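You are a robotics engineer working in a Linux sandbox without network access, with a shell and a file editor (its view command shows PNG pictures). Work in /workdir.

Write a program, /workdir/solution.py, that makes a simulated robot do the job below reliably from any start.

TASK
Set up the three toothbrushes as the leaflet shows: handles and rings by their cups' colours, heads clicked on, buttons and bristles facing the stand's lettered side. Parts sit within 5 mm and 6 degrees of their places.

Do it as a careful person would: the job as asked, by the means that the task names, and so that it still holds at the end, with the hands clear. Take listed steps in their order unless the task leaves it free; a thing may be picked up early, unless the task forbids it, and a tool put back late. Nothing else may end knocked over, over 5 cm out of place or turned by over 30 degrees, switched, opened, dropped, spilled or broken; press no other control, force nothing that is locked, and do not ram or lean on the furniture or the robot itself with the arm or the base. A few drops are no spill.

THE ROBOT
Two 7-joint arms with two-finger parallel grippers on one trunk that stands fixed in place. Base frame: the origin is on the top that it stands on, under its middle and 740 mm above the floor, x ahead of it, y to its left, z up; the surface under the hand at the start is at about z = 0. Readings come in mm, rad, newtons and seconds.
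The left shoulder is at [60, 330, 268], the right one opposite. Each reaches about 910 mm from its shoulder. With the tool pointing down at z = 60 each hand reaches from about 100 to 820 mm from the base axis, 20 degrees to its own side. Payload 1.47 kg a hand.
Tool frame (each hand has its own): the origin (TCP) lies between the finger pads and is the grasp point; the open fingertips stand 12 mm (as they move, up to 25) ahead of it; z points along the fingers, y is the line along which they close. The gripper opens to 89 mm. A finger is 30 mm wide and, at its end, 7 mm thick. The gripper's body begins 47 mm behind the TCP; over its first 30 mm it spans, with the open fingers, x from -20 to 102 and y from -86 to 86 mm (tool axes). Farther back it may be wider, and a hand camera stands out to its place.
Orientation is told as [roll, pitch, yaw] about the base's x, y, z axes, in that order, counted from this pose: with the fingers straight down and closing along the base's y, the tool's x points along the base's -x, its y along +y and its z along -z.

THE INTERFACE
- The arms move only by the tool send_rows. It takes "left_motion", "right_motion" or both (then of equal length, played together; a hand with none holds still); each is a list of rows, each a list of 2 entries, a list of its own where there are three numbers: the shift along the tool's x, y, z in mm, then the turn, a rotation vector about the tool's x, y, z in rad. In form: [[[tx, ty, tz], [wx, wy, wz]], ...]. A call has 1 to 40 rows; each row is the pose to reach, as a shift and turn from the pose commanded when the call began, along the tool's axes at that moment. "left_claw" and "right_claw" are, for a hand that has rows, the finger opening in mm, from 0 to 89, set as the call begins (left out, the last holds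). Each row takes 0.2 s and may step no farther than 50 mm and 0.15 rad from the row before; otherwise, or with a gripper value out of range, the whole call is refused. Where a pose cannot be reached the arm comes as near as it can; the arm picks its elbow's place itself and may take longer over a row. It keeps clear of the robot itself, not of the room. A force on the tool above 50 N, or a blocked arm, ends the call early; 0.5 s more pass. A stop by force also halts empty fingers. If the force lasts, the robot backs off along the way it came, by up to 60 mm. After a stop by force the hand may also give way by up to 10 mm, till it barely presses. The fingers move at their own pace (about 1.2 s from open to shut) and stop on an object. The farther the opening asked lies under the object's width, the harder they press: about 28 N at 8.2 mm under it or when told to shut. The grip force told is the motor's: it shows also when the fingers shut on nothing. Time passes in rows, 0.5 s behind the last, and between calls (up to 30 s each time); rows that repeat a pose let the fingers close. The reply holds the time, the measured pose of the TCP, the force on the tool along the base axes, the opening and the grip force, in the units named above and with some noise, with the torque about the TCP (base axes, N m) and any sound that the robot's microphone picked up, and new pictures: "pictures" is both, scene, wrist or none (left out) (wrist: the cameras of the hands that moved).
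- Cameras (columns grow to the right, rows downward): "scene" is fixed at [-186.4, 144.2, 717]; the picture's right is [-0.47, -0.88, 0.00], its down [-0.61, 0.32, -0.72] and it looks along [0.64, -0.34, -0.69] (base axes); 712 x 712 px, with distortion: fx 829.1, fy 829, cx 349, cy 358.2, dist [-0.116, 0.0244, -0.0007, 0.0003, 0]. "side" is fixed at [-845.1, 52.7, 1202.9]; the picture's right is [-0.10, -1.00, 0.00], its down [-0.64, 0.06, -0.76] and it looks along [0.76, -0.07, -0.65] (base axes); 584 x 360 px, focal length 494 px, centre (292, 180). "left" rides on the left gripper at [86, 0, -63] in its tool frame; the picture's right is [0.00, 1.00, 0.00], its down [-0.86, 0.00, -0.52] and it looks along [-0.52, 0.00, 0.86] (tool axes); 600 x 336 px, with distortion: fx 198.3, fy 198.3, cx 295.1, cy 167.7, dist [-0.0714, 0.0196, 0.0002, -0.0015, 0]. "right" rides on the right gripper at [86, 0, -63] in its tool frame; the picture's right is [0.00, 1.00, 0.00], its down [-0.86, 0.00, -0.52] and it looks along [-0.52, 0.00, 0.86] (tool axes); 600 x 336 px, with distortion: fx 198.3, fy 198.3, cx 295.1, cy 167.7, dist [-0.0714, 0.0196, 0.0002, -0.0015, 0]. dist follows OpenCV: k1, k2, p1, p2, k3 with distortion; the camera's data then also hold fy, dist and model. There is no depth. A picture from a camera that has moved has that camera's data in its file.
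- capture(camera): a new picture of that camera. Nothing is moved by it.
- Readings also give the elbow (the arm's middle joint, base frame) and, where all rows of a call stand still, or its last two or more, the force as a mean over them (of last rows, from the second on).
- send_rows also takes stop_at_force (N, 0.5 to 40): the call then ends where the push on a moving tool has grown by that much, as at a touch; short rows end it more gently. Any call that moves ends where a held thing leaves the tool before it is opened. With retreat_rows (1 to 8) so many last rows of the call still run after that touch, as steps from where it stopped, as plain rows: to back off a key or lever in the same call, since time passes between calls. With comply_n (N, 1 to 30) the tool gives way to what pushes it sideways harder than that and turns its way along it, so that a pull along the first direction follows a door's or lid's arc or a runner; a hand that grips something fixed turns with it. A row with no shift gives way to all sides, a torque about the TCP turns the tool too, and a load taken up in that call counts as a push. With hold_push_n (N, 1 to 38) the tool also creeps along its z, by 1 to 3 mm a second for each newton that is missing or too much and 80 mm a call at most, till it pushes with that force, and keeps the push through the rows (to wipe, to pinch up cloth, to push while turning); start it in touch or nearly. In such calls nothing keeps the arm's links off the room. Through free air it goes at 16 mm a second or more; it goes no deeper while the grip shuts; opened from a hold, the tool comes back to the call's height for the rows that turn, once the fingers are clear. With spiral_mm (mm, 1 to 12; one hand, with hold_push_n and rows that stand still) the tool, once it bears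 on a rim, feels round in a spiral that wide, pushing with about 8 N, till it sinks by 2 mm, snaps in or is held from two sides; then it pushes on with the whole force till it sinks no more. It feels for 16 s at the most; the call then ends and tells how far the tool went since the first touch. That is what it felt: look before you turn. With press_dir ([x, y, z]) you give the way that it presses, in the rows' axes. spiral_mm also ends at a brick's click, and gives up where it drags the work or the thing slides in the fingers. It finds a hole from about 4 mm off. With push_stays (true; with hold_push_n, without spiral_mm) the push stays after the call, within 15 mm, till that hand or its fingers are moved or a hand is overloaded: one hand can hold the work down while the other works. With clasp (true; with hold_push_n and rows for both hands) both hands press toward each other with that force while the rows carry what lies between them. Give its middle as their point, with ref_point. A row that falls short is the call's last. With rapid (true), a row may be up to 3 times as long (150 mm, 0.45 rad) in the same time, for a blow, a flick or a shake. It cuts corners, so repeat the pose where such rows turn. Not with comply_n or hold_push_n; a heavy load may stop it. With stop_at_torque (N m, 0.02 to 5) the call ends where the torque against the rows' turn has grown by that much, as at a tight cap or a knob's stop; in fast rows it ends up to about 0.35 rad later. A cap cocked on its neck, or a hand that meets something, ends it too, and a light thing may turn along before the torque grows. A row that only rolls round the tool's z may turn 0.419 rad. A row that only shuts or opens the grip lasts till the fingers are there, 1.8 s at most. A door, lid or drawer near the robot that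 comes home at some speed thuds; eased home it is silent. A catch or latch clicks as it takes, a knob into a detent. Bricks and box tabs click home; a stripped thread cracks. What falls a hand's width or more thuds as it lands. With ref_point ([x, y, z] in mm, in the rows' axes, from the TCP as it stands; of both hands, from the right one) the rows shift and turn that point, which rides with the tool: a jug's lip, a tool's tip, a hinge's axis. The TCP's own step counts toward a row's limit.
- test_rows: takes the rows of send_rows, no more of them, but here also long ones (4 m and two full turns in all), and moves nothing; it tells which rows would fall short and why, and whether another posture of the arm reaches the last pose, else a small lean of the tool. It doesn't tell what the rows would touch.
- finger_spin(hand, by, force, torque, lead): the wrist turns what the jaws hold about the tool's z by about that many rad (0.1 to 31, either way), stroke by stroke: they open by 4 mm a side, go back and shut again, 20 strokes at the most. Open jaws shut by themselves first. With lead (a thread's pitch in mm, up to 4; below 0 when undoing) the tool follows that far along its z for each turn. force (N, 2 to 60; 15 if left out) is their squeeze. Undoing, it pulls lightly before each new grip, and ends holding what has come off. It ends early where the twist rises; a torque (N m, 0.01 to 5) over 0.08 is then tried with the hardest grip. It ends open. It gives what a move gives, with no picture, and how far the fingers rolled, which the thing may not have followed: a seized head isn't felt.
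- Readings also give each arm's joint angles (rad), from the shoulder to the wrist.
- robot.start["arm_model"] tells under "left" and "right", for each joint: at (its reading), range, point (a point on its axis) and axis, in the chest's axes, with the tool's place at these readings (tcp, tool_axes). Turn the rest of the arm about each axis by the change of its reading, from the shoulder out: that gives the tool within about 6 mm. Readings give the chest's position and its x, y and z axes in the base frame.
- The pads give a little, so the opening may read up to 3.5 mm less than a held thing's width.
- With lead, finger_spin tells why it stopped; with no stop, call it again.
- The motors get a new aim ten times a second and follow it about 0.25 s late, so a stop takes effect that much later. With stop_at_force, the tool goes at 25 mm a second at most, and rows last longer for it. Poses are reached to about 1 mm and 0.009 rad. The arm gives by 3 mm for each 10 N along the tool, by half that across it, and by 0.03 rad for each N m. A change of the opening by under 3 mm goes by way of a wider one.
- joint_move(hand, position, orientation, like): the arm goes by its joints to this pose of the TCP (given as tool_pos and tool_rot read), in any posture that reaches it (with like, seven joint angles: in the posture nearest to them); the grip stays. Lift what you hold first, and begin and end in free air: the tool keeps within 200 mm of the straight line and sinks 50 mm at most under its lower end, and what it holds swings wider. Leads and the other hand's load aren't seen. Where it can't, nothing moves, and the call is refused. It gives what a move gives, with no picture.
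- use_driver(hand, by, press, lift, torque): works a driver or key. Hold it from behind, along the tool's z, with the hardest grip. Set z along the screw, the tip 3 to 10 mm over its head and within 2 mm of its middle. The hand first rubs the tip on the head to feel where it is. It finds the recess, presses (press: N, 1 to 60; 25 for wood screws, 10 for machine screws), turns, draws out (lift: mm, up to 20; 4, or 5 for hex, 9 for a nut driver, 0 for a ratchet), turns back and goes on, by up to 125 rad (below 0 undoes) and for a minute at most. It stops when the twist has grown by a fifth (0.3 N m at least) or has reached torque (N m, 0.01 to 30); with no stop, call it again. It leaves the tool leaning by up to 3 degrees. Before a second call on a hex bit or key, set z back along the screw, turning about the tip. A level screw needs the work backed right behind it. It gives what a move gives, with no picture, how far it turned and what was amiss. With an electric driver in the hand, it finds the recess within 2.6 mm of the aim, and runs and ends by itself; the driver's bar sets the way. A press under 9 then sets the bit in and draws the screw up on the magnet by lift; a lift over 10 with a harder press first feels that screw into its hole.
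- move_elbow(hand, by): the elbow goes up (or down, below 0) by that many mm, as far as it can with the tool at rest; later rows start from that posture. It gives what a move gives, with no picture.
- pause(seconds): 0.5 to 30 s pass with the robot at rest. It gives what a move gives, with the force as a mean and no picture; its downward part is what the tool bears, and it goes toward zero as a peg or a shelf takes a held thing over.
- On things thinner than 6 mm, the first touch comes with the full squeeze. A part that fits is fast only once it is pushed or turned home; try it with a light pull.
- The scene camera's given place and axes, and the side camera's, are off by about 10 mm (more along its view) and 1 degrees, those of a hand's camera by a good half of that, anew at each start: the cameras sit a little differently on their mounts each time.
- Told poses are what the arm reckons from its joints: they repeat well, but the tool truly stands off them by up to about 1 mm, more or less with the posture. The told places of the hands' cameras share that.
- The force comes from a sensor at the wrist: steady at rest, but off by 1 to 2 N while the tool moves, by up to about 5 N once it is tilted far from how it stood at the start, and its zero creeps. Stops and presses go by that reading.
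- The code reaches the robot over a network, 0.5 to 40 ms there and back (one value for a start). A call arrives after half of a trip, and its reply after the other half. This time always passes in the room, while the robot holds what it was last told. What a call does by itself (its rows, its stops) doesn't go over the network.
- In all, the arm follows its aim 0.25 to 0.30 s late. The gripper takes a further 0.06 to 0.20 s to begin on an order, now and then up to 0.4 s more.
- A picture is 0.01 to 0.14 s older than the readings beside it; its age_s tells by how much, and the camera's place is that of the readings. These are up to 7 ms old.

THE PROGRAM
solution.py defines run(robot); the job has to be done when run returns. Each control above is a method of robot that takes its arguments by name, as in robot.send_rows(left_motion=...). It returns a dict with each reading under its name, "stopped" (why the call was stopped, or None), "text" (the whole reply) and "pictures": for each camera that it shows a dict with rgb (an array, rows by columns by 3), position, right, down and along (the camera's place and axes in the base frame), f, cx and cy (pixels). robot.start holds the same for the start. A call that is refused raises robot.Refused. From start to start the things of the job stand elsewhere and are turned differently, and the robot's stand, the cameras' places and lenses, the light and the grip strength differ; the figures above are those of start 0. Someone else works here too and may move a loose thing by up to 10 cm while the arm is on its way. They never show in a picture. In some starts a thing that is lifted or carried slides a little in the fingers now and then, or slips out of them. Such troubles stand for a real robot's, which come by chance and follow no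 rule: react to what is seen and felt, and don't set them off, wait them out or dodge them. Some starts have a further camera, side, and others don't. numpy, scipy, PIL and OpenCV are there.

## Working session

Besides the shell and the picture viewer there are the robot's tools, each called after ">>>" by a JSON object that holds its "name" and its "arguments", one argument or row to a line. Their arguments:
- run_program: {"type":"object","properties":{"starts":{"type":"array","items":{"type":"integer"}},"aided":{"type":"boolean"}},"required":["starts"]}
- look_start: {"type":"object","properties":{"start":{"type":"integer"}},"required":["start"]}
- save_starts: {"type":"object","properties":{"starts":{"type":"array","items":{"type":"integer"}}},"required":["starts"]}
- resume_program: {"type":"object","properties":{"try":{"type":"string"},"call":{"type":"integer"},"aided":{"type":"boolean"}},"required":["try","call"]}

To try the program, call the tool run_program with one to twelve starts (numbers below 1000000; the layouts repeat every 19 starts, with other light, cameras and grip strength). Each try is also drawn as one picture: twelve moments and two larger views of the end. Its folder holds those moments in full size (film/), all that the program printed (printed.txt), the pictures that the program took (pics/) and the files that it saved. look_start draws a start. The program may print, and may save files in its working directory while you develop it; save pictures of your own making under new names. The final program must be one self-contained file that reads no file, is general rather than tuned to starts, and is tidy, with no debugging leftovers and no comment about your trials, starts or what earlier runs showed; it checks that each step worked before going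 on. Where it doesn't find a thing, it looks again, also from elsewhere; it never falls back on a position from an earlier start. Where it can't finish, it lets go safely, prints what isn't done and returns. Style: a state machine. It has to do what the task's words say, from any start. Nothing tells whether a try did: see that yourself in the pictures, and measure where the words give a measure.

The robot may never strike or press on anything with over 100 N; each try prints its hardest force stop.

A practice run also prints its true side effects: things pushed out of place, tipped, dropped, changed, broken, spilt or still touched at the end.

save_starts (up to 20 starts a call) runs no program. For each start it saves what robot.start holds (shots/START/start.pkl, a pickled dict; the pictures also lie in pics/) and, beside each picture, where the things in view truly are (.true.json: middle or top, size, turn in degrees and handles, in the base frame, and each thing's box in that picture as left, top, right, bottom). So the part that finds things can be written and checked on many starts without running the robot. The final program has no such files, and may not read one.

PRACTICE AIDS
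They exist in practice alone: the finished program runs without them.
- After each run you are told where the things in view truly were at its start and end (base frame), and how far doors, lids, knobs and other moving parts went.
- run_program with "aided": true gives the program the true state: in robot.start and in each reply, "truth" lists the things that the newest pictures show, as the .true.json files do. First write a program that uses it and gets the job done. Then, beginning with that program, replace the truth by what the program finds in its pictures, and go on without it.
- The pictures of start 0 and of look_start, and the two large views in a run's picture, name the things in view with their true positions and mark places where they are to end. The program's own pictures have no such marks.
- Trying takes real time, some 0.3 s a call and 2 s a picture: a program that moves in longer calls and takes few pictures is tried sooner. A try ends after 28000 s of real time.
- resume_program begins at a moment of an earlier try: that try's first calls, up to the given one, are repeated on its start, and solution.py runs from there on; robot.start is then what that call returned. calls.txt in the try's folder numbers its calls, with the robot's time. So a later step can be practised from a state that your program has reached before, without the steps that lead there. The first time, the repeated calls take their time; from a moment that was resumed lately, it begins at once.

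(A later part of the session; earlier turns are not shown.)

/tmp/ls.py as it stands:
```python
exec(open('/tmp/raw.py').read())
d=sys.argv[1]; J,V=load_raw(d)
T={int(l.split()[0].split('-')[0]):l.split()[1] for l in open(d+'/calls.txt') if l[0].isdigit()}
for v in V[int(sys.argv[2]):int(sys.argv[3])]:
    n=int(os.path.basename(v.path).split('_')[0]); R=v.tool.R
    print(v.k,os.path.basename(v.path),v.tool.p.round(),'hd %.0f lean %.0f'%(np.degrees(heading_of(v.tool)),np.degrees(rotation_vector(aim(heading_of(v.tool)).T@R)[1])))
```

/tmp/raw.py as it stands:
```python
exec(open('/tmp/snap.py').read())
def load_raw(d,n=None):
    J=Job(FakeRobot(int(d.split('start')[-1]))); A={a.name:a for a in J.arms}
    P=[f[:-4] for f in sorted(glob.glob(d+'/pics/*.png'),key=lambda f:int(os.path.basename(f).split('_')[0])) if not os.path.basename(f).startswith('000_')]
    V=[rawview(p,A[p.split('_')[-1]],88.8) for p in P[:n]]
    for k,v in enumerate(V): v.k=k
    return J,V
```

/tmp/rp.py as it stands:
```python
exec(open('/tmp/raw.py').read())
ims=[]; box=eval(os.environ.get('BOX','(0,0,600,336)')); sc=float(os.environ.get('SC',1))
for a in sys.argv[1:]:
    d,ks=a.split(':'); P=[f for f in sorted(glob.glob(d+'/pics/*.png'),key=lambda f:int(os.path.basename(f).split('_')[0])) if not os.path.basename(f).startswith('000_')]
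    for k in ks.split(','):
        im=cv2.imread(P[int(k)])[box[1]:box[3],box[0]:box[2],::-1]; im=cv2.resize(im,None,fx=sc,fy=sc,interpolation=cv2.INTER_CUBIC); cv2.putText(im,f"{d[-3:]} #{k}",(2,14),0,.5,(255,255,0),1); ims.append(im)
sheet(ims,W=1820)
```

>>> {"name": "run_program", "arguments": {
  "starts": [228,229,230,231,232,237,238,239,240,241,245,246]
}}

```text
start 228: the program ran to its end; ended at 1180 s after 792 calls; force stops 0; side effects: none; picture: runs/049_start228/film.png
truly, at the start (base frame, mm): charging stand middle [430.0, -117.0, 17.0], turned -99.0 degrees; pink toothbrush handle middle [269.0, 78.0, 88.0], turned -15.0 degrees; pink ring middle [511.0, -245.0, 4.0], turned -56.0 degrees; yellow toothbrush handle middle [318.0, 28.0, 88.0], turned -70.0 degrees; yellow ring middle [228.0, -176.0, 4.0], turned -40.0 degrees; teal toothbrush handle middle [219.0, 127.0, 88.0], turned -35.0 degrees; teal ring middle [257.0, -235.0, 4.0], turned -79.0 degrees; brush head middle [592.0, -248.0, 52.0], turned -65.0 degrees; brush head middle [636.0, -291.0, 52.0], turned -30.0 degrees; brush head middle [678.0, -334.0, 52.0], turned -10.0 degrees; leaflet middle [642.0, 26.0, 133.0], turned -45.0 degrees
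truly, at the end (base frame, mm): charging stand middle [430.0, -117.0, 17.0], turned -99.0 degrees; pink toothbrush handle middle [448.0, -43.0, 91.0], turned -98.0 degrees; pink ring middle [449.0, -43.0, 150.0], turned -144.0 degrees; yellow toothbrush handle middle [436.0, -119.0, 91.0], turned -99.0 degrees; yellow ring middle [436.0, -118.0, 150.0], turned -135.0 degrees; teal toothbrush handle middle [425.0, -194.0, 91.0], turned -98.0 degrees; teal ring middle [425.0, -194.0, 150.0], turned 167.0 degrees; brush head middle [435.0, -118.0, 194.0], turned -99.0 degrees; brush head middle [447.0, -43.0, 194.0], turned -99.0 degrees; brush head middle [423.0, -193.0, 194.0], turned -99.0 degrees
carry (head for the yellow handle): it slipped out of the fingers
place (head for the yellow handle): stopped in row 3 (right hand): the held thing left the tool; the commanded pose is now the measured one
carry (head for the yellow handle): stopped in row 8 (right hand): the held thing left the tool; the commanded pose is now the measured one
The three toothbrushes are set up.

start 229: the program ran to its end; ended at 754 s after 493 calls; force stops 0; side effects: none; picture: runs/049_start229/film.png
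truly, at the start (base frame, mm): charging stand middle [407.0, -133.0, 17.0], turned -80.0 degrees; pink toothbrush handle middle [445.0, 165.0, 88.0], turned -60.0 degrees; pink ring middle [305.0, -241.0, 4.0], turned 166.0 degrees; yellow toothbrush handle middle [445.0, 95.0, 88.0], turned -115.0 degrees; yellow ring middle [361.0, 84.0, 4.0], turned 60.0 degrees; teal toothbrush handle middle [445.0, 235.0, 88.0], turned -80.0 degrees; teal ring middle [266.0, -74.0, 4.0], turned 54.0 degrees; brush head middle [443.0, -294.0, 52.0], turned -110.0 degrees; brush head middle [443.0, -355.0, 52.0], turned -75.0 degrees; brush head middle [444.0, -416.0, 52.0], turned -55.0 degrees; leaflet middle [619.0, -85.0, 133.0], turned -90.0 degrees
truly, at the end (base frame, mm): charging stand middle [407.0, -133.0, 17.0], turned -80.0 degrees; pink toothbrush handle middle [399.0, -56.0, 91.0], turned -80.0 degrees; pink ring middle [399.0, -56.0, 150.0], turned -20.0 degrees; yellow toothbrush handle middle [413.0, -132.0, 91.0], turned -80.0 degrees; yellow ring middle [413.0, -132.0, 150.0], turned -90.0 degrees; teal toothbrush handle middle [427.0, -206.0, 91.0], turned -78.0 degrees; teal ring middle [427.0, -206.0, 150.0], turned -136.0 degrees; brush head middle [398.0, -56.0, 194.0], turned -80.0 degrees; brush head middle [412.0, -132.0, 194.0], turned -80.0 degrees; brush head middle [425.0, -206.0, 194.0], turned -80.0 degrees
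The three toothbrushes are set up.

start 230: the program ran to its end; ended at 616 s after 427 calls; force stops 0; side effects: none; picture: runs/049_start230/film.png
truly, at the start (base frame, mm): charging stand middle [375.0, -178.0, 17.0], turned 109.0 degrees; pink toothbrush handle middle [269.0, 78.0, 88.0], turned -15.0 degrees; pink ring middle [451.0, -356.0, 4.0], turned 159.0 degrees; yellow toothbrush handle middle [318.0, 28.0, 88.0], turned -70.0 degrees; yellow ring middle [202.0, -184.0, 4.0], turned -162.0 degrees; teal toothbrush handle middle [219.0, 127.0, 88.0], turned -35.0 degrees; teal ring middle [317.0, -313.0, 4.0], turned 131.0 degrees; brush head middle [592.0, -248.0, 52.0], turned -65.0 degrees; brush head middle [636.0, -291.0, 52.0], turned -30.0 degrees; brush head middle [678.0, -334.0, 52.0], turned -10.0 degrees; leaflet middle [622.0, -42.0, 133.0], turned -41.0 degrees
truly, at the end (base frame, mm): charging stand middle [375.0, -178.0, 17.0], turned 109.0 degrees; pink toothbrush handle middle [394.0, -253.0, 91.0], turned 112.0 degrees; pink ring middle [395.0, -253.0, 150.0], turned -86.0 degrees; yellow toothbrush handle middle [370.0, -181.0, 91.0], turned 109.0 degrees; yellow ring middle [370.0, -181.0, 150.0], turned 173.0 degrees; teal toothbrush handle middle [345.0, -108.0, 91.0], turned 110.0 degrees; teal ring middle [345.0, -108.0, 150.0], turned -74.0 degrees; brush head middle [372.0, -180.0, 194.0], turned 109.0 degrees; brush head middle [396.0, -252.0, 194.0], turned 109.0 degrees; brush head middle [346.0, -107.0, 194.0], turned 109.0 degrees
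The three toothbrushes are set up.

start 231: the program ran to its end; ended at 661 s after 445 calls; force stops 0; side effects: none; picture: runs/049_start231/film.png
truly, at the start (base frame, mm): charging stand middle [414.0, -88.0, 17.0], turned -98.0 degrees; pink toothbrush handle middle [445.0, 165.0, 88.0], turned -60.0 degrees; pink ring middle [293.0, -169.0, 4.0], turned -138.0 degrees; yellow toothbrush handle middle [445.0, 95.0, 88.0], turned -115.0 degrees; yellow ring middle [304.0, 93.0, 4.0], turned -102.0 degrees; teal toothbrush handle middle [445.0, 235.0, 88.0], turned -80.0 degrees; teal ring middle [228.0, -68.0, 4.0], turned -14.0 degrees; brush head middle [443.0, -294.0, 52.0], turned -110.0 degrees; brush head middle [443.0, -355.0, 52.0], turned -75.0 degrees; brush head middle [444.0, -416.0, 52.0], turned -55.0 degrees; leaflet middle [640.0, -225.0, 133.0], turned -83.0 degrees
truly, at the end (base frame, mm): charging stand middle [414.0, -88.0, 17.0], turned -98.0 degrees; pink toothbrush handle middle [432.0, -15.0, 91.0], turned -99.0 degrees; pink ring middle [432.0, -14.0, 150.0], turned 132.0 degrees; yellow toothbrush handle middle [421.0, -90.0, 91.0], turned -98.0 degrees; yellow ring middle [421.0, -90.0, 150.0], turned -150.0 degrees; teal toothbrush handle middle [410.0, -165.0, 91.0], turned -99.0 degrees; teal ring middle [410.0, -165.0, 150.0], turned -155.0 degrees; brush head middle [419.0, -90.0, 194.0], turned -98.0 degrees; brush head middle [430.0, -14.0, 194.0], turned -98.0 degrees; brush head middle [409.0, -165.0, 194.0], turned -98.0 degrees; leaflet middle [640.0, -225.0, 133.0], turned -83.0 degrees
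The three toothbrushes are set up.

start 232: the program ran to its end; ended at 721 s after 500 calls; force stops 0; side effects: none; picture: runs/049_start232/film.png
truly, at the start (base frame, mm): charging stand middle [424.0, 255.0, 17.0], turned -151.0 degrees; pink toothbrush handle middle [445.0, 465.0, 88.0], turned -60.0 degrees; pink ring middle [245.0, 181.0, 4.0], turned -178.0 degrees; yellow toothbrush handle middle [445.0, 395.0, 88.0], turned -115.0 degrees; yellow ring middle [294.0, 392.0, 4.0], turned -30.0 degrees; teal toothbrush handle middle [445.0, 535.0, 88.0], turned -80.0 degrees; teal ring middle [168.0, 267.0, 4.0], turned -50.0 degrees; brush head middle [443.0, 6.0, 52.0], turned -110.0 degrees; brush head middle [443.0, -55.0, 52.0], turned -75.0 degrees; brush head middle [444.0, -116.0, 52.0], turned -55.0 degrees; leaflet middle [655.0, 114.0, 133.0], turned -90.0 degrees
truly, at the end (base frame, mm): charging stand middle [424.0, 255.0, 17.0], turned -151.0 degrees; pink toothbrush handle middle [494.0, 286.0, 91.0], turned -150.0 degrees; pink ring middle [494.0, 287.0, 150.0], turned -167.0 degrees; yellow toothbrush handle middle [427.0, 249.0, 91.0], turned -151.0 degrees; yellow ring middle [427.0, 249.0, 150.0], turned 69.0 degrees; teal toothbrush handle middle [361.0, 212.0, 91.0], turned -150.0 degrees; teal ring middle [361.0, 212.0, 150.0], turned -90.0 degrees; brush head middle [426.0, 251.0, 194.0], turned -150.0 degrees; brush head middle [493.0, 288.0, 194.0], turned -151.0 degrees; brush head middle [360.0, 214.0, 194.0], turned -151.0 degrees
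place (pink ring): stopped in row 4 (left hand): the held thing left the tool; the commanded pose is now the measured one
The three toothbrushes are set up.

start 237: the program ran to its end; ended at 904 s after 636 calls; force stops 0; side effects: none; picture: runs/049_start237/film.png
truly, at the start (base frame, mm): charging stand middle [363.0, -204.0, 17.0], turned -53.0 degrees; pink toothbrush handle middle [233.0, 42.0, 88.0], turned -15.0 degrees; pink ring middle [467.0, -375.0, 4.0], turned 19.0 degrees; yellow toothbrush handle middle [283.0, -7.0, 88.0], turned -70.0 degrees; yellow ring middle [182.0, -93.0, 4.0], turned -45.0 degrees; teal toothbrush handle middle [184.0, 92.0, 88.0], turned -35.0 degrees; teal ring middle [283.0, -313.0, 4.0], turned -30.0 degrees; brush head middle [557.0, -284.0, 52.0], turned -65.0 degrees; brush head middle [600.0, -327.0, 52.0], turned -30.0 degrees; brush head middle [643.0, -369.0, 52.0], turned -10.0 degrees; leaflet middle [527.0, -12.0, 133.0], turned -45.0 degrees
truly, at the end (base frame, mm): charging stand middle [364.0, -204.0, 17.0], turned -53.0 degrees; pink toothbrush handle middle [323.0, -139.0, 91.0], turned -52.0 degrees; pink ring middle [324.0, -138.0, 150.0], turned 50.0 degrees; yellow toothbrush handle middle [370.0, -200.0, 91.0], turned -53.0 degrees; yellow ring middle [370.0, -201.0, 150.0], turned 7.0 degrees; teal toothbrush handle middle [416.0, -261.0, 91.0], turned -54.0 degrees; teal ring middle [416.0, -261.0, 150.0], turned 4.0 degrees; brush head middle [369.0, -201.0, 194.0], turned -53.0 degrees; brush head middle [322.0, -140.0, 194.0], turned -53.0 degrees; brush head middle [415.0, -262.0, 194.0], turned -52.0 degrees; leaflet middle [527.0, -12.0, 133.0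], turned -45.0 degrees
place (teal handle): it doesn't go into its place
The three toothbrushes are set up.

start 238: the program ran to its end; ended at 816 s after 562 calls; force stops 0; side effects: none; picture: runs/049_start238/film.png
truly, at the start (base frame, mm): charging stand middle [334.0, -100.0, 17.0], turned -60.0 degrees; pink toothbrush handle middle [163.0, 113.0, 88.0], turned -15.0 degrees; pink ring middle [399.0, -298.0, 4.0], turned -14.0 degrees; yellow toothbrush handle middle [212.0, 64.0, 88.0], turned -70.0 degrees; yellow ring middle [217.0, -149.0, 4.0], turned 109.0 degrees; teal toothbrush handle middle [113.0, 163.0, 88.0], turned -35.0 degrees; teal ring middle [231.0, -289.0, 4.0], turned -174.0 degrees; brush head middle [486.0, -213.0, 52.0], turned -65.0 degrees; brush head middle [530.0, -256.0, 52.0], turned -30.0 degrees; brush head middle [572.0, -299.0, 52.0], turned -10.0 degrees; leaflet middle [475.0, 48.0, 133.0], turned -41.0 degrees
truly, at the end (base frame, mm): charging stand middle [334.0, -100.0, 17.0], turned -60.0 degrees; pink toothbrush handle middle [300.0, -30.0, 91.0], turned -60.0 degrees; pink ring middle [300.0, -30.0, 150.0], turned 28.0 degrees; yellow toothbrush handle middle [339.0, -97.0, 91.0], turned -59.0 degrees; yellow ring middle [340.0, -97.0, 150.0], turned 95.0 degrees; teal toothbrush handle middle [377.0, -161.0, 91.0], turned -59.0 degrees; teal ring middle [377.0, -162.0, 150.0], turned -3.0 degrees; brush head middle [338.0, -98.0, 194.0], turned -59.0 degrees; brush head middle [376.0, -162.0, 194.0], turned -60.0 degrees; brush head middle [299.0, -31.0, 194.0], turned -60.0 degrees; leaflet middle [475.0, 48.0, 133.0], turned -41.0 degrees
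place (pink ring): something fell
The three toothbrushes are set up.

start 239: the program ran to its end; ended at 612 s after 440 calls; force stops 0; side effects: none; picture: runs/049_start239/film.png
truly, at the start (base frame, mm): charging stand middle [398.0, -138.0, 17.0], turned -37.0 degrees; pink toothbrush handle middle [269.0, 78.0, 88.0], turned -15.0 degrees; pink ring middle [290.0, -230.0, 4.0], turned 74.0 degrees; yellow toothbrush handle middle [318.0, 28.0, 88.0], turned -70.0 degrees; yellow ring middle [241.0, -195.0, 4.0], turned -163.0 degrees; teal toothbrush handle middle [219.0, 127.0, 88.0], turned -35.0 degrees; teal ring middle [397.0, -301.0, 4.0], turned -104.0 degrees; brush head middle [592.0, -248.0, 52.0], turned -65.0 degrees; brush head middle [636.0, -291.0, 52.0], turned -30.0 degrees; brush head middle [678.0, -334.0, 52.0], turned -10.0 degrees; leaflet middle [700.0, -124.0, 133.0], turned -45.0 degrees
truly, at the end (base frame, mm): charging stand middle [398.0, -138.0, 17.0], turned -37.0 degrees; pink toothbrush handle middle [341.0, -87.0, 91.0], turned -36.0 degrees; pink ring middle [341.0, -86.0, 150.0], turned 144.0 degrees; yellow toothbrush handle middle [403.0, -133.0, 91.0], turned -38.0 degrees; yellow ring middle [403.0, -133.0, 150.0], turned -98.0 degrees; teal toothbrush handle middle [463.0, -179.0, 91.0], turned -38.0 degrees; teal ring middle [463.0, -179.0, 150.0], turned 25.0 degrees; brush head middle [402.0, -134.0, 194.0], turned -37.0 degrees; brush head middle [462.0, -180.0, 194.0], turned -37.0 degrees; brush head middle [340.0, -88.0, 194.0], turned -38.0 degrees
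The three toothbrushes are set up.

start 240: the program ran to its end; ended at 675 s after 465 calls; force stops 0; side effects: none; picture: runs/049_start240/film.png
truly, at the start (base frame, mm): charging stand middle [458.0, -207.0, 17.0], turned -67.0 degrees; pink toothbrush handle middle [269.0, 7.0, 88.0], turned -15.0 degrees; pink ring middle [349.0, -271.0, 4.0], turned -145.0 degrees; yellow toothbrush handle middle [318.0, -42.0, 88.0], turned -70.0 degrees; yellow ring middle [187.0, -232.0, 4.0], turned -174.0 degrees; teal toothbrush handle middle [219.0, 57.0, 88.0], turned -35.0 degrees; teal ring middle [321.0, -234.0, 4.0], turned 85.0 degrees; brush head middle [592.0, -319.0, 52.0], turned -65.0 degrees; brush head middle [636.0, -362.0, 52.0], turned -30.0 degrees; brush head middle [678.0, -405.0, 52.0], turned -10.0 degrees; leaflet middle [639.0, -93.0, 133.0], turned -49.0 degrees
truly, at the end (base frame, mm): charging stand middle [458.0, -207.0, 17.0], turned -67.0 degrees; pink toothbrush handle middle [435.0, -133.0, 91.0], turned -67.0 degrees; pink ring middle [435.0, -133.0, 150.0], turned -147.0 degrees; yellow toothbrush handle middle [464.0, -205.0, 91.0], turned -68.0 degrees; yellow ring middle [464.0, -205.0, 150.0], turned -177.0 degrees; teal toothbrush handle middle [494.0, -275.0, 91.0], turned -69.0 degrees; teal ring middle [493.0, -275.0, 150.0], turned -178.0 degrees; brush head middle [463.0, -206.0, 194.0], turned -67.0 degrees; brush head middle [492.0, -276.0, 194.0], turned -67.0 degrees; brush head middle [433.0, -134.0, 194.0], turned -67.0 degrees; leaflet middle [639.0, -93.0, 133.0], turned -49.0 degrees
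The three toothbrushes are set up.

start 241: the program ran to its end; ended at 621 s after 434 calls; force stops 0; side effects: none; picture: runs/049_start241/film.png
truly, at the start (base frame, mm): charging stand middle [390.0, -155.0, 17.0], turned -25.0 degrees; pink toothbrush handle middle [233.0, 42.0, 88.0], turned -15.0 degrees; pink ring middle [490.0, -294.0, 4.0], turned 122.0 degrees; yellow toothbrush handle middle [283.0, -7.0, 88.0], turned -70.0 degrees; yellow ring middle [172.0, -335.0, 4.0], turned -73.0 degrees; teal toothbrush handle middle [184.0, 92.0, 88.0], turned -35.0 degrees; teal ring middle [317.0, -265.0, 4.0], turned 120.0 degrees; brush head middle [557.0, -284.0, 52.0], turned -65.0 degrees; brush head middle [600.0, -327.0, 52.0], turned -30.0 degrees; brush head middle [643.0, -369.0, 52.0], turned -10.0 degrees; leaflet middle [564.0, 20.0, 133.0], turned -46.0 degrees
truly, at the end (base frame, mm): charging stand middle [390.0, -155.0, 17.0], turned -25.0 degrees; pink toothbrush handle middle [324.0, -117.0, 91.0], turned -23.0 degrees; pink ring middle [324.0, -117.0, 150.0], turned -18.0 degrees; yellow toothbrush handle middle [394.0, -150.0, 91.0], turned -25.0 degrees; yellow ring middle [394.0, -151.0, 150.0], turned 171.0 degrees; teal toothbrush handle middle [462.0, -181.0, 91.0], turned -24.0 degrees; teal ring middle [462.0, -181.0, 150.0], turned -120.0 degrees; brush head middle [393.0, -152.0, 194.0], turned -25.0 degrees; brush head middle [462.0, -183.0, 194.0], turned -25.0 degrees; brush head middle [323.0, -119.0, 194.0], turned -26.0 degrees; leaflet middle [564.0, 20.0, 133.0], turned -46.0 degrees
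The three toothbrushes are set up.

start 245: the program ran to its end; ended at 1324 s after 872 calls; force stops 0; side effects: none; picture: runs/049_start245/film.png
truly, at the start (base frame, mm): charging stand middle [247.0, -135.0, 17.0], turned 160.0 degrees; pink toothbrush handle middle [163.0, 113.0, 88.0], turned -15.0 degrees; pink ring middle [334.0, -297.0, 4.0], turned 153.0 degrees; yellow toothbrush handle middle [212.0, 64.0, 88.0], turned -70.0 degrees; yellow ring middle [208.0, -327.0, 4.0], turned 34.0 degrees; teal toothbrush handle middle [113.0, 163.0, 88.0], turned -35.0 degrees; teal ring middle [267.0, -332.0, 4.0], turned -46.0 degrees; brush head middle [486.0, -213.0, 52.0], turned -65.0 degrees; brush head middle [529.0, -256.0, 52.0], turned -30.0 degrees; brush head middle [572.0, -299.0, 52.0], turned -10.0 degrees; leaflet middle [615.0, -56.0, 133.0], turned -48.0 degrees
truly, at the end (base frame, mm): charging stand middle [247.0, -135.0, 17.0], turned 160.0 degrees; pink toothbrush handle middle [316.0, -167.0, 91.0], turned 159.0 degrees; pink ring middle [316.0, -166.0, 150.0], turned -170.0 degrees; yellow toothbrush handle middle [244.0, -141.0, 91.0], turned 160.0 degrees; yellow ring middle [244.0, -140.0, 150.0], turned -60.0 degrees; teal toothbrush handle middle [173.0, -113.0, 91.0], turned 160.0 degrees; teal ring middle [173.0, -113.0, 150.0], turned 22.0 degrees; brush head middle [317.0, -165.0, 194.0], turned 160.0 degrees; brush head middle [244.0, -139.0, 194.0], turned 160.0 degrees; brush head middle [174.0, -112.0, 194.0], turned 160.0 degrees; leaflet middle [615.0, -56.0, 133.0], turned -48.0 degrees
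carry (pink handle): it slipped out of the fingers
place (pink ring): stopped in row 8 (right hand): the held thing left the tool; the commanded pose is now the measured one
carry (head for the yellow handle): stopped in row 7 (right hand): the held thing left the tool; the commanded pose is now the measured one
The three toothbrushes are set up.

start 246: the program ran to its end; ended at 658 s after 448 calls; force stops 0; side effects: none; picture: runs/049_start246/film.png
truly, at the start (base frame, mm): charging stand middle [385.0, -90.0, 17.0], turned -132.0 degrees; pink toothbrush handle middle [445.0, 165.0, 88.0], turned -60.0 degrees; pink ring middle [268.0, -295.0, 4.0], turned -164.0 degrees; yellow toothbrush handle middle [445.0, 95.0, 88.0], turned -115.0 degrees; yellow ring middle [256.0, 102.0, 4.0], turned -172.0 degrees; teal toothbrush handle middle [445.0, 235.0, 88.0], turned -80.0 degrees; teal ring middle [211.0, -21.0, 4.0], turned -96.0 degrees; brush head middle [443.0, -294.0, 52.0], turned -110.0 degrees; brush head middle [443.0, -355.0, 52.0], turned -75.0 degrees; brush head middle [444.0, -416.0, 52.0], turned -55.0 degrees; leaflet middle [651.0, -262.0, 133.0], turned -93.0 degrees
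truly, at the end (base frame, mm): charging stand middle [385.0, -90.0, 17.0], turned -132.0 degrees; pink toothbrush handle middle [441.0, -38.0, 91.0], turned -133.0 degrees; pink ring middle [441.0, -38.0, 150.0], turned -165.0 degrees; yellow toothbrush handle middle [390.0, -94.0, 91.0], turned -132.0 degrees; yellow ring middle [390.0, -95.0, 150.0], turned -16.0 degrees; teal toothbrush handle middle [340.0, -150.0, 91.0], turned -133.0 degrees; teal ring middle [340.0, -150.0, 150.0], turned 101.0 degrees; brush head middle [440.0, -37.0, 194.0], turned -132.0 degrees; brush head middle [338.0, -149.0, 194.0], turned -132.0 degrees; brush head middle [389.0, -93.0, 194.0], turned -132.0 degrees; leaflet middle [651.0, -262.0, 133.0], turned -93.0 degrees
The three toothbrushes are set up.
```

```bash
cd /workdir && cmp solution.py dev/solution_049.py && python3 /tmp/ls.py runs/049_start237 14 50
```

```text
14 089_left [286.  -6. 200.] hd 45 lean 0
15 094_left [283.  -8. 201.] hd 3 lean 0
16 106_left [ 367. -201.  225.] hd 16 lean -1
17 110_left [ 367. -201.  181.] hd 15 lean -1
18 125_left [ 368. -201.  203.] hd 36 lean 0
19 131_left [236.  45. 200.] hd 45 lean 0
20 139_left [233.  42. 201.] hd -245 lean 0
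21 152_left [ 324. -139.  225.] hd 76 lean -1
22 156_left [ 322. -140.  179.] hd 76 lean -1
23 168_left [ 322. -139.  204.] hd 36 lean -0
24 183_right [187.  93. 200.] hd 44 lean -15
25 193_right [182.  91. 200.] hd -266 lean 0
26 205_right [ 411. -264.  179.] hd 76 lean 0
27 224_right [ 414. -262.  183.] hd 76 lean 1
28 242_right [ 415. -261.  184.] hd 77 lean 0
29 260_right [ 414. -262.  182.] hd 77 lean 0
30 289_right [ 325. -451.  169.] hd 30 lean -0
31 300_right [ 324. -450.  194.] hd 10 lean 0
32 304_right [ 270. -460.  195.] hd 10 lean 0
33 307_right [ 225. -467.  195.] hd 10 lean 0
34 320_right [ 284. -483.   98.] hd -80 lean 15
35 327_right [ 284. -484.   98.] hd 80 lean -15
36 334_right [ 244. -507.   95.] hd -150 lean 42
37 348_right [ 313. -464.  144.] hd 50 lean -48
38 364_right [ 324. -450.  194.] hd -130 lean -0
39 374_right [ 325. -451.  195.] hd 10 lean 0
40 378_right [ 325. -452.  194.] hd -250 lean 0
41 384_right [ 326. -451.  194.] hd -169 lean -0
42 396_right [ 414. -261.  225.] hd 77 lean 0
43 400_right [ 414. -261.  180.] hd 77 lean -0
44 412_right [ 414. -261.  203.] hd 37 lean -15
45 427_left [181. -91.  92.] hd 45 lean -0
46 432_left [183. -93.  92.] hd -15 lean -0
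47 443_left [ 370. -200.  217.] hd 37 lean 0
48 453_left [ 370. -201.  238.] hd 37 lean 0
49 464_right [ 466. -379.   90.] hd 44 lean 0
```

View /workdir/runs/049_start237/film.png

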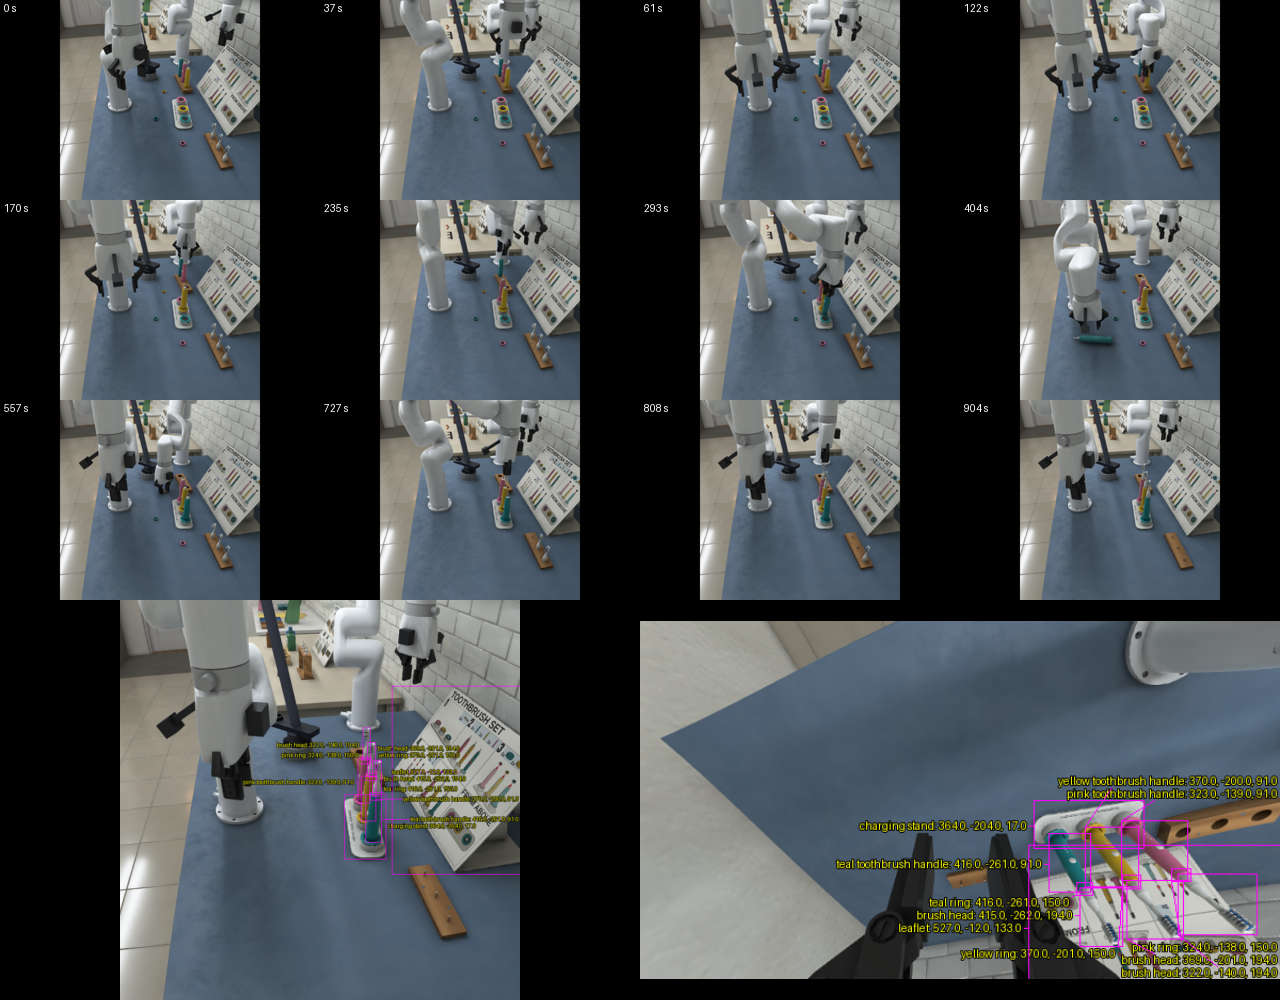

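```bash
cd /workdir && SC=1 python3 /tmp/rp.py runs/049_start237:25,26,27,28,29,30,31,42,43; sed -n 180,215p runs/049_start237/calls.txt | tr '\n' ';'
```

```text
180 265.9 s send_rows;181 266.8 s send_rows;182 268.0 s send_rows;183 269.0 s send_rows;184 270.9 s send_rows;185 271.9 s send_rows;186 273.6 s send_rows;187 274.6 s send_rows;188 276.3 s send_rows;189 277.2 s send_rows;190 277.2 s test_rows;191 278.2 s send_rows;192 279.0 s send_rows;193 279.7 s send_rows;194 281.3 s test_rows;195 282.3 s send_rows;196 283.0 s send_rows;197 284.2 s send_rows;198 285.1 s send_rows;199 286.7 s send_rows;200 287.7 s send_rows;201 289.5 s send_rows;202 290.5 s send_rows;203 292.2 s send_rows;204 293.1 s send_rows;205 294.9 s send_rows;206 295.9 s send_rows;207 295.9 s test_rows;208 296.9 s send_rows;209 297.6 s send_rows;210 298.4 s send_rows;211 299.8 s test_rows;212 300.8 s send_rows;213 301.6 s send_rows;214 302.8 s send_rows;215 303.8 s send_rows;
```

View /tmp/a.png

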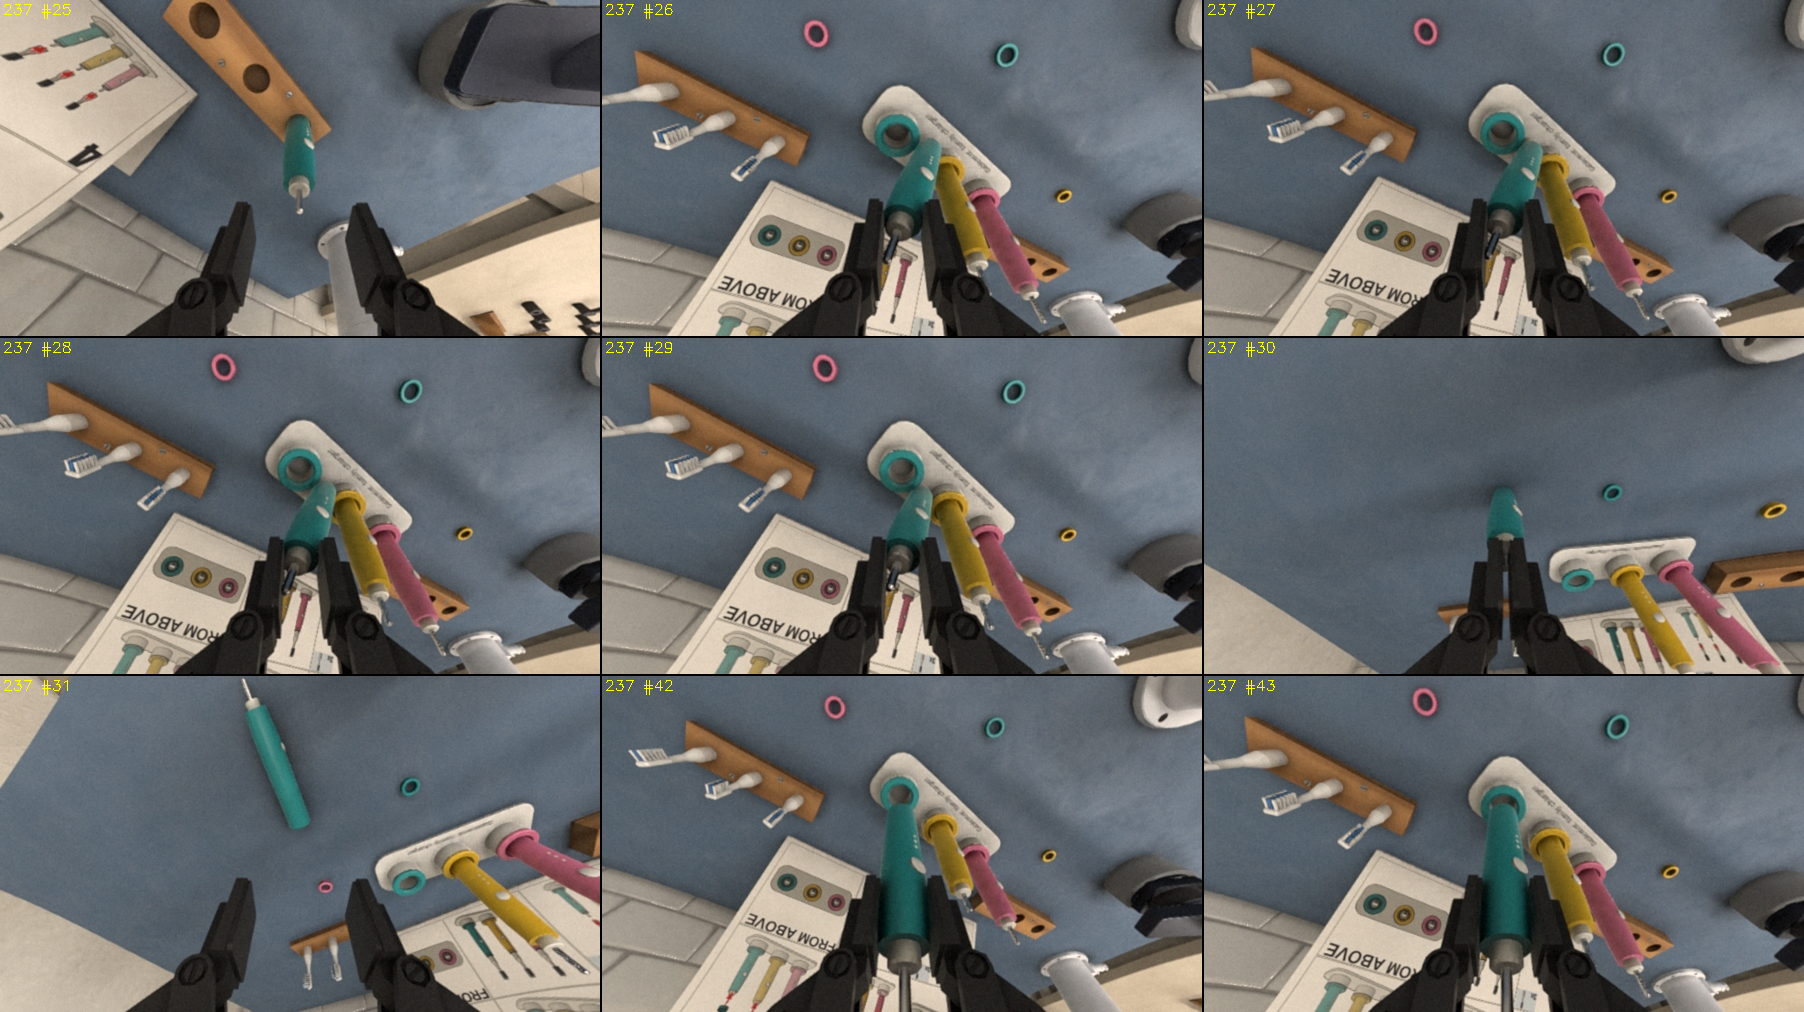

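```bash
cd /workdir && sed -n 150,182p runs/049_start237/calls.txt | tr '\n' ';'; echo; cat runs/049_start237/pics/205_right.json | head -c 600; echo; for d in runs/049_start* runs/047_start*; do python3 - "$d" <<'EOF'
import sys,glob,json,os,numpy as np
d=sys.argv[1]
P=sorted([f for f in glob.glob(d+'/pics/*.json') if not os.path.basename(f).startswith('000_') and 'true' not in f],key=lambda f:int(os.path.basename(f).split('_')[0]))
print(d,len(P),end=' | ')
EOF
done; echo; cat /tmp/ls.py
```

```text
150 217.8 s send_rows;151 219.9 s send_rows;152 222.1 s send_rows;153 224.2 s send_rows;154 226.5 s send_rows;155 227.3 s send_rows;156 228.0 s send_rows;157 228.9 s test_rows;158 231.0 s send_rows;159 233.2 s send_rows;160 235.3 s send_rows;161 237.5 s send_rows;162 239.7 s send_rows;163 241.2 s send_rows;164 242.3 s test_rows;165 243.0 s send_rows;166 243.3 s test_rows;167 244.5 s send_rows;168 247.6 s send_rows;169 250.0 s send_rows;170 251.6 s send_rows;171 253.3 s test_rows;172 255.6 s send_rows;173 257.9 s send_rows;174 259.9 s send_rows;175 260.6 s send_rows;176 261.4 s send_rows;177 262.9 s test_rows;178 263.9 s send_rows;179 264.6 s send_rows;180 265.9 s send_rows;181 266.8 s send_rows;182 268.0 s send_rows;
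{"position": [391.0, -346.8, 242.3], "right": [-0.9702, 0.2416, 0.015], "down": [0.2151, 0.8321, 0.5111], "along": [0.111, 0.4992, -0.8594], "f": 198.3, "cx": 295.1, "cy": 167.7, "fy": 198.3, "dist": [-0.0714, 0.0196, 0.0002, -0.0015, 0], "model": "radial", "age_s": 0.039}
runs/049_start228 88 | runs/049_start229 61 | runs/049_start230 59 | runs/049_start231 59 | runs/049_start232 65 | runs/049_start237 75 | runs/049_start238 63 | runs/049_start239 59 | runs/049_start240 62 | runs/049_start241 61 | runs/049_start245 107 | runs/049_start246 59 | runs/047_start200 62 | runs/047_start201 59 | runs/047_start202 70 | runs/047_start203 59 | runs/047_start204 101 | runs/047_start205 65 | runs/047_start206 64 | runs/047_start207 80 | runs/047_start208 59 | runs/047_start209 59 | runs/047_start210 61 | runs/047_start211 59 | 
exec(open('/tmp/raw.py').read())
d=sys.argv[1]; J,V=load_raw(d)
T={int(l.split()[0].split('-')[0]):l.split()[1] for l in open(d+'/calls.txt') if l[0].isdigit()}
for v in V[int(sys.argv[2]):int(sys.argv[3])]:
    n=int(os.path.basename(v.path).split('_')[0]); R=v.tool.R
    print(v.k,os.path.basename(v.path),v.tool.p.round(),'hd %.0f lean %.0f'%(np.degrees(heading_of(v.tool)),np.degrees(rotation_vector(aim(heading_of(v.tool)).T@R)[1])))
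```

>>> {"name": "run_program", "arguments": {
  "starts": [233,234,235,236,242,243,244]
}}

```text
start 233: the program ran to its end; ended at 844 s after 651 calls; force stops 0; side effects: none; picture: runs/050_start233/film.png
truly, at the start (base frame, mm): charging stand middle [286.0, -102.0, 17.0], turned 17.0 degrees; pink toothbrush handle middle [127.0, 148.0, 88.0], turned -15.0 degrees; pink ring middle [206.0, -258.0, 4.0], turned -79.0 degrees; yellow toothbrush handle middle [177.0, 99.0, 88.0], turned -70.0 degrees; yellow ring middle [213.0, 35.0, 4.0], turned -40.0 degrees; teal toothbrush handle middle [78.0, 198.0, 88.0], turned -35.0 degrees; teal ring middle [130.0, -168.0, 4.0], turned 131.0 degrees; brush head middle [451.0, -177.0, 52.0], turned -65.0 degrees; brush head middle [494.0, -221.0, 52.0], turned -30.0 degrees; brush head middle [537.0, -263.0, 52.0], turned -10.0 degrees; leaflet middle [522.0, 35.0, 133.0], turned -38.0 degrees
truly, at the end (base frame, mm): charging stand middle [286.0, -102.0, 17.0], turned 17.0 degrees; pink toothbrush handle middle [211.0, -118.0, 91.0], turned 17.0 degrees; pink ring middle [211.0, -118.0, 150.0], turned -138.0 degrees; yellow toothbrush handle middle [285.0, -97.0, 91.0], turned 16.0 degrees; yellow ring middle [285.0, -97.0, 150.0], turned 22.0 degrees; teal toothbrush handle middle [358.0, -75.0, 91.0], turned 16.0 degrees; teal ring middle [358.0, -75.0, 150.0], turned -46.0 degrees; brush head middle [286.0, -98.0, 194.0], turned 17.0 degrees; brush head middle [359.0, -77.0, 194.0], turned 17.0 degrees; brush head middle [211.0, -120.0, 194.0], turned 17.0 degrees; leaflet middle [522.0, 35.0, 133.0], turned -38.0 degrees
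The three toothbrushes are set up.

start 234: the program ran to its end; ended at 979 s after 650 calls; force stops 0; side effects: none; picture: runs/050_start234/film.png
truly, at the start (base frame, mm): charging stand middle [331.0, -74.0, 17.0], turned -74.0 degrees; pink toothbrush handle middle [163.0, 113.0, 88.0], turned -15.0 degrees; pink ring middle [234.0, -151.0, 4.0], turned -110.0 degrees; yellow toothbrush handle middle [212.0, 64.0, 88.0], turned -70.0 degrees; yellow ring middle [120.0, -207.0, 4.0], turned 0.0 degrees; teal toothbrush handle middle [113.0, 163.0, 88.0], turned -35.0 degrees; teal ring middle [243.0, -211.0, 4.0], turned 102.0 degrees; brush head middle [486.0, -213.0, 52.0], turned -65.0 degrees; brush head middle [529.0, -256.0, 52.0], turned -30.0 degrees; brush head middle [572.0, -299.0, 52.0], turned -10.0 degrees; leaflet middle [540.0, 43.0, 133.0], turned -43.0 degrees
truly, at the end (base frame, mm): charging stand middle [331.0, -74.0, 17.0], turned -74.0 degrees; pink toothbrush handle middle [315.0, 0.0, 91.0], turned -73.0 degrees; pink ring middle [315.0, 1.0, 150.0], turned -161.0 degrees; yellow toothbrush handle middle [337.0, -73.0, 91.0], turned -75.0 degrees; yellow ring middle [337.0, -73.0, 150.0], turned -69.0 degrees; teal toothbrush handle middle [358.0, -146.0, 91.0], turned -72.0 degrees; teal ring middle [358.0, -146.0, 150.0], turned -4.0 degrees; brush head middle [336.0, -74.0, 194.0], turned -73.0 degrees; brush head middle [313.0, 0.0, 194.0], turned -74.0 degrees; brush head middle [357.0, -146.0, 194.0], turned -74.0 degrees; leaflet middle [540.0, 43.0, 133.0], turned -43.0 degrees
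place (pink ring): something fell
place (pink ring): stopped in row 8 (left hand): the arm was blocked (forearm on something outside); the commanded pose is now the measured one
place (pink ring): stopped in row 8 (left hand): the arm was blocked (forearm on something outside); the commanded pose is now the measured one
place (teal ring): it slipped out of the fingers
The three toothbrushes are set up.

start 235: the program ran to its end; ended at 710 s after 479 calls; force stops 0; side effects: none; picture: runs/050_start235/film.png
truly, at the start (base frame, mm): charging stand middle [408.0, -119.0, 17.0], turned 104.0 degrees; pink toothbrush handle middle [269.0, 78.0, 88.0], turned -15.0 degrees; pink ring middle [527.0, -245.0, 4.0], turned 104.0 degrees; yellow toothbrush handle middle [318.0, 28.0, 88.0], turned -70.0 degrees; yellow ring middle [260.0, -155.0, 4.0], turned 125.0 degrees; teal toothbrush handle middle [219.0, 127.0, 88.0], turned -35.0 degrees; teal ring middle [342.0, -274.0, 4.0], turned -29.0 degrees; brush head middle [592.0, -248.0, 52.0], turned -65.0 degrees; brush head middle [636.0, -291.0, 52.0], turned -30.0 degrees; brush head middle [678.0, -334.0, 52.0], turned -10.0 degrees; leaflet middle [574.0, 33.0, 133.0], turned -43.0 degrees
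truly, at the end (base frame, mm): charging stand middle [408.0, -119.0, 17.0], turned 104.0 degrees; pink toothbrush handle middle [421.0, -195.0, 91.0], turned 105.0 degrees; pink ring middle [421.0, -194.0, 150.0], turned 96.0 degrees; yellow toothbrush handle middle [402.0, -120.0, 91.0], turned 105.0 degrees; yellow ring middle [403.0, -120.0, 150.0], turned -27.0 degrees; teal toothbrush handle middle [384.0, -46.0, 91.0], turned 105.0 degrees; teal ring middle [384.0, -46.0, 150.0], turned -139.0 degrees; brush head middle [404.0, -120.0, 194.0], turned 104.0 degrees; brush head middle [385.0, -46.0, 194.0], turned 104.0 degrees; brush head middle [423.0, -194.0, 194.0], turned 105.0 degrees; leaflet middle [574.0, 33.0, 133.0], turned -43.0 degrees
The three toothbrushes are set up.

start 236: the program ran to its end; ended at 802 s after 546 calls; force stops 0; side effects: none; picture: runs/050_start236/film.png
truly, at the start (base frame, mm): charging stand middle [345.0, 186.0, 17.0], turned -179.0 degrees; pink toothbrush handle middle [395.0, 415.0, 88.0], turned -60.0 degrees; pink ring middle [207.0, 81.0, 4.0], turned 34.0 degrees; yellow toothbrush handle middle [395.0, 345.0, 88.0], turned -115.0 degrees; yellow ring middle [235.0, 339.0, 4.0], turned 31.0 degrees; teal toothbrush handle middle [395.0, 485.0, 88.0], turned -80.0 degrees; teal ring middle [151.0, 182.0, 4.0], turned 45.0 degrees; brush head middle [393.0, -44.0, 52.0], turned -110.0 degrees; brush head middle [393.0, -105.0, 52.0], turned -75.0 degrees; brush head middle [394.0, -166.0, 52.0], turned -55.0 degrees; leaflet middle [590.0, -25.0, 133.0], turned -90.0 degrees
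truly, at the end (base frame, mm): charging stand middle [345.0, 186.0, 17.0], turned -179.0 degrees; pink toothbrush handle middle [422.0, 181.0, 91.0], turned -177.0 degrees; pink ring middle [422.0, 181.0, 150.0], turned 66.0 degrees; yellow toothbrush handle middle [345.0, 179.0, 91.0], turned -179.0 degrees; yellow ring middle [345.0, 179.0, 150.0], turned -37.0 degrees; teal toothbrush handle middle [269.0, 178.0, 91.0], turned -178.0 degrees; teal ring middle [269.0, 178.0, 150.0], turned 17.0 degrees; brush head middle [269.0, 180.0, 194.0], turned -179.0 degrees; brush head middle [345.0, 181.0, 194.0], turned -179.0 degrees; brush head middle [422.0, 182.0, 194.0], turned 180.0 degrees; leaflet middle [590.0, -25.0, 133.0], turned -90.0 degrees
carry (head for the pink handle): stopped in row 8 (left hand): the held thing left the tool; the commanded pose is now the measured one
The three toothbrushes are set up.

start 242: the program ran to its end; ended at 732 s after 534 calls; force stops 0; side effects: none; picture: runs/050_start242/film.png
truly, at the start (base frame, mm): charging stand middle [430.0, 109.0, 17.0], turned -80.0 degrees; pink toothbrush handle middle [445.0, 365.0, 88.0], turned -60.0 degrees; pink ring middle [142.0, 63.0, 4.0], turned 93.0 degrees; yellow toothbrush handle middle [445.0, 295.0, 88.0], turned -115.0 degrees; yellow ring middle [374.0, 267.0, 4.0], turned -167.0 degrees; teal toothbrush handle middle [445.0, 435.0, 88.0], turned -80.0 degrees; teal ring middle [209.0, 232.0, 4.0], turned 104.0 degrees; brush head middle [443.0, -94.0, 52.0], turned -110.0 degrees; brush head middle [443.0, -155.0, 52.0], turned -75.0 degrees; brush head middle [444.0, -216.0, 52.0], turned -55.0 degrees; leaflet middle [631.0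, 109.0, 133.0], turned -88.0 degrees
truly, at the end (base frame, mm): charging stand middle [430.0, 109.0, 17.0], turned -80.0 degrees; pink toothbrush handle middle [423.0, 185.0, 91.0], turned -79.0 degrees; pink ring middle [423.0, 185.0, 150.0], turned -30.0 degrees; yellow toothbrush handle middle [437.0, 110.0, 91.0], turned -80.0 degrees; yellow ring middle [437.0, 110.0, 150.0], turned 157.0 degrees; teal toothbrush handle middle [449.0, 34.0, 91.0], turned -80.0 degrees; teal ring middle [449.0, 34.0, 150.0], turned 174.0 degrees; brush head middle [435.0, 110.0, 194.0], turned -80.0 degrees; brush head middle [422.0, 185.0, 194.0], turned -80.0 degrees; brush head middle [448.0, 34.0, 194.0], turned -79.0 degrees
The three toothbrushes are set up.

start 243: the program ran to its end; ended at 712 s after 478 calls; force stops 0; side effects: none; picture: runs/050_start243/film.png
truly, at the start (base frame, mm): charging stand middle [420.0, 209.0, 17.0], turned -93.0 degrees; pink toothbrush handle middle [445.0, 465.0, 88.0], turned -60.0 degrees; pink ring middle [264.0, 140.0, 4.0], turned -44.0 degrees; yellow toothbrush handle middle [445.0, 395.0, 88.0], turned -115.0 degrees; yellow ring middle [340.0, 361.0, 4.0], turned 16.0 degrees; teal toothbrush handle middle [445.0, 535.0, 88.0], turned -80.0 degrees; teal ring middle [282.0, 380.0, 4.0], turned 17.0 degrees; brush head middle [443.0, 6.0, 52.0], turned -110.0 degrees; brush head middle [443.0, -55.0, 52.0], turned -75.0 degrees; brush head middle [444.0, -116.0, 52.0], turned -55.0 degrees; leaflet middle [616.0, 97.0, 133.0], turned -98.0 degrees
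truly, at the end (base frame, mm): charging stand middle [420.0, 209.0, 17.0], turned -93.0 degrees; pink toothbrush handle middle [431.0, 285.0, 91.0], turned -92.0 degrees; pink ring middle [431.0, 285.0, 150.0], turned 111.0 degrees; yellow toothbrush handle middle [426.0, 208.0, 91.0], turned -94.0 degrees; yellow ring middle [426.0, 208.0, 150.0], turned 112.0 degrees; teal toothbrush handle middle [423.0, 132.0, 91.0], turned -94.0 degrees; teal ring middle [423.0, 132.0, 150.0], turned -145.0 degrees; brush head middle [425.0, 208.0, 194.0], turned -93.0 degrees; brush head middle [429.0, 285.0, 194.0], turned -94.0 degrees; brush head middle [421.0, 132.0, 194.0], turned -94.0 degrees
The three toothbrushes are set up.

start 244: the program ran to its end; ended at 652 s after 439 calls; force stops 0; side effects: none; picture: runs/050_start244/film.png
truly, at the start (base frame, mm): charging stand middle [408.0, 214.0, 17.0], turned -70.0 degrees; pink toothbrush handle middle [445.0, 465.0, 88.0], turned -60.0 degrees; pink ring middle [128.0, 142.0, 4.0], turned 76.0 degrees; yellow toothbrush handle middle [445.0, 395.0, 88.0], turned -115.0 degrees; yellow ring middle [235.0, 296.0, 4.0], turned -92.0 degrees; teal toothbrush handle middle [445.0, 535.0, 88.0], turned -80.0 degrees; teal ring middle [225.0, 198.0, 4.0], turned -17.0 degrees; brush head middle [443.0, 6.0, 52.0], turned -110.0 degrees; brush head middle [443.0, -55.0, 52.0], turned -75.0 degrees; brush head middle [444.0, -116.0, 52.0], turned -55.0 degrees; leaflet middle [623.0, 58.0, 133.0], turned -86.0 degrees
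truly, at the end (base frame, mm): charging stand middle [408.0, 214.0, 17.0], turned -70.0 degrees; pink toothbrush handle middle [387.0, 288.0, 91.0], turned -68.0 degrees; pink ring middle [387.0, 287.0, 150.0], turned 17.0 degrees; yellow toothbrush handle middle [414.0, 216.0, 91.0], turned -70.0 degrees; yellow ring middle [414.0, 216.0, 150.0], turned -51.0 degrees; teal toothbrush handle middle [441.0, 144.0, 91.0], turned -71.0 degrees; teal ring middle [441.0, 144.0, 150.0], turned -33.0 degrees; brush head middle [413.0, 215.0, 194.0], turned -69.0 degrees; brush head middle [439.0, 144.0, 194.0], turned -70.0 degrees; brush head middle [386.0, 287.0, 194.0], turned -70.0 degrees
The three toothbrushes are set up.
```

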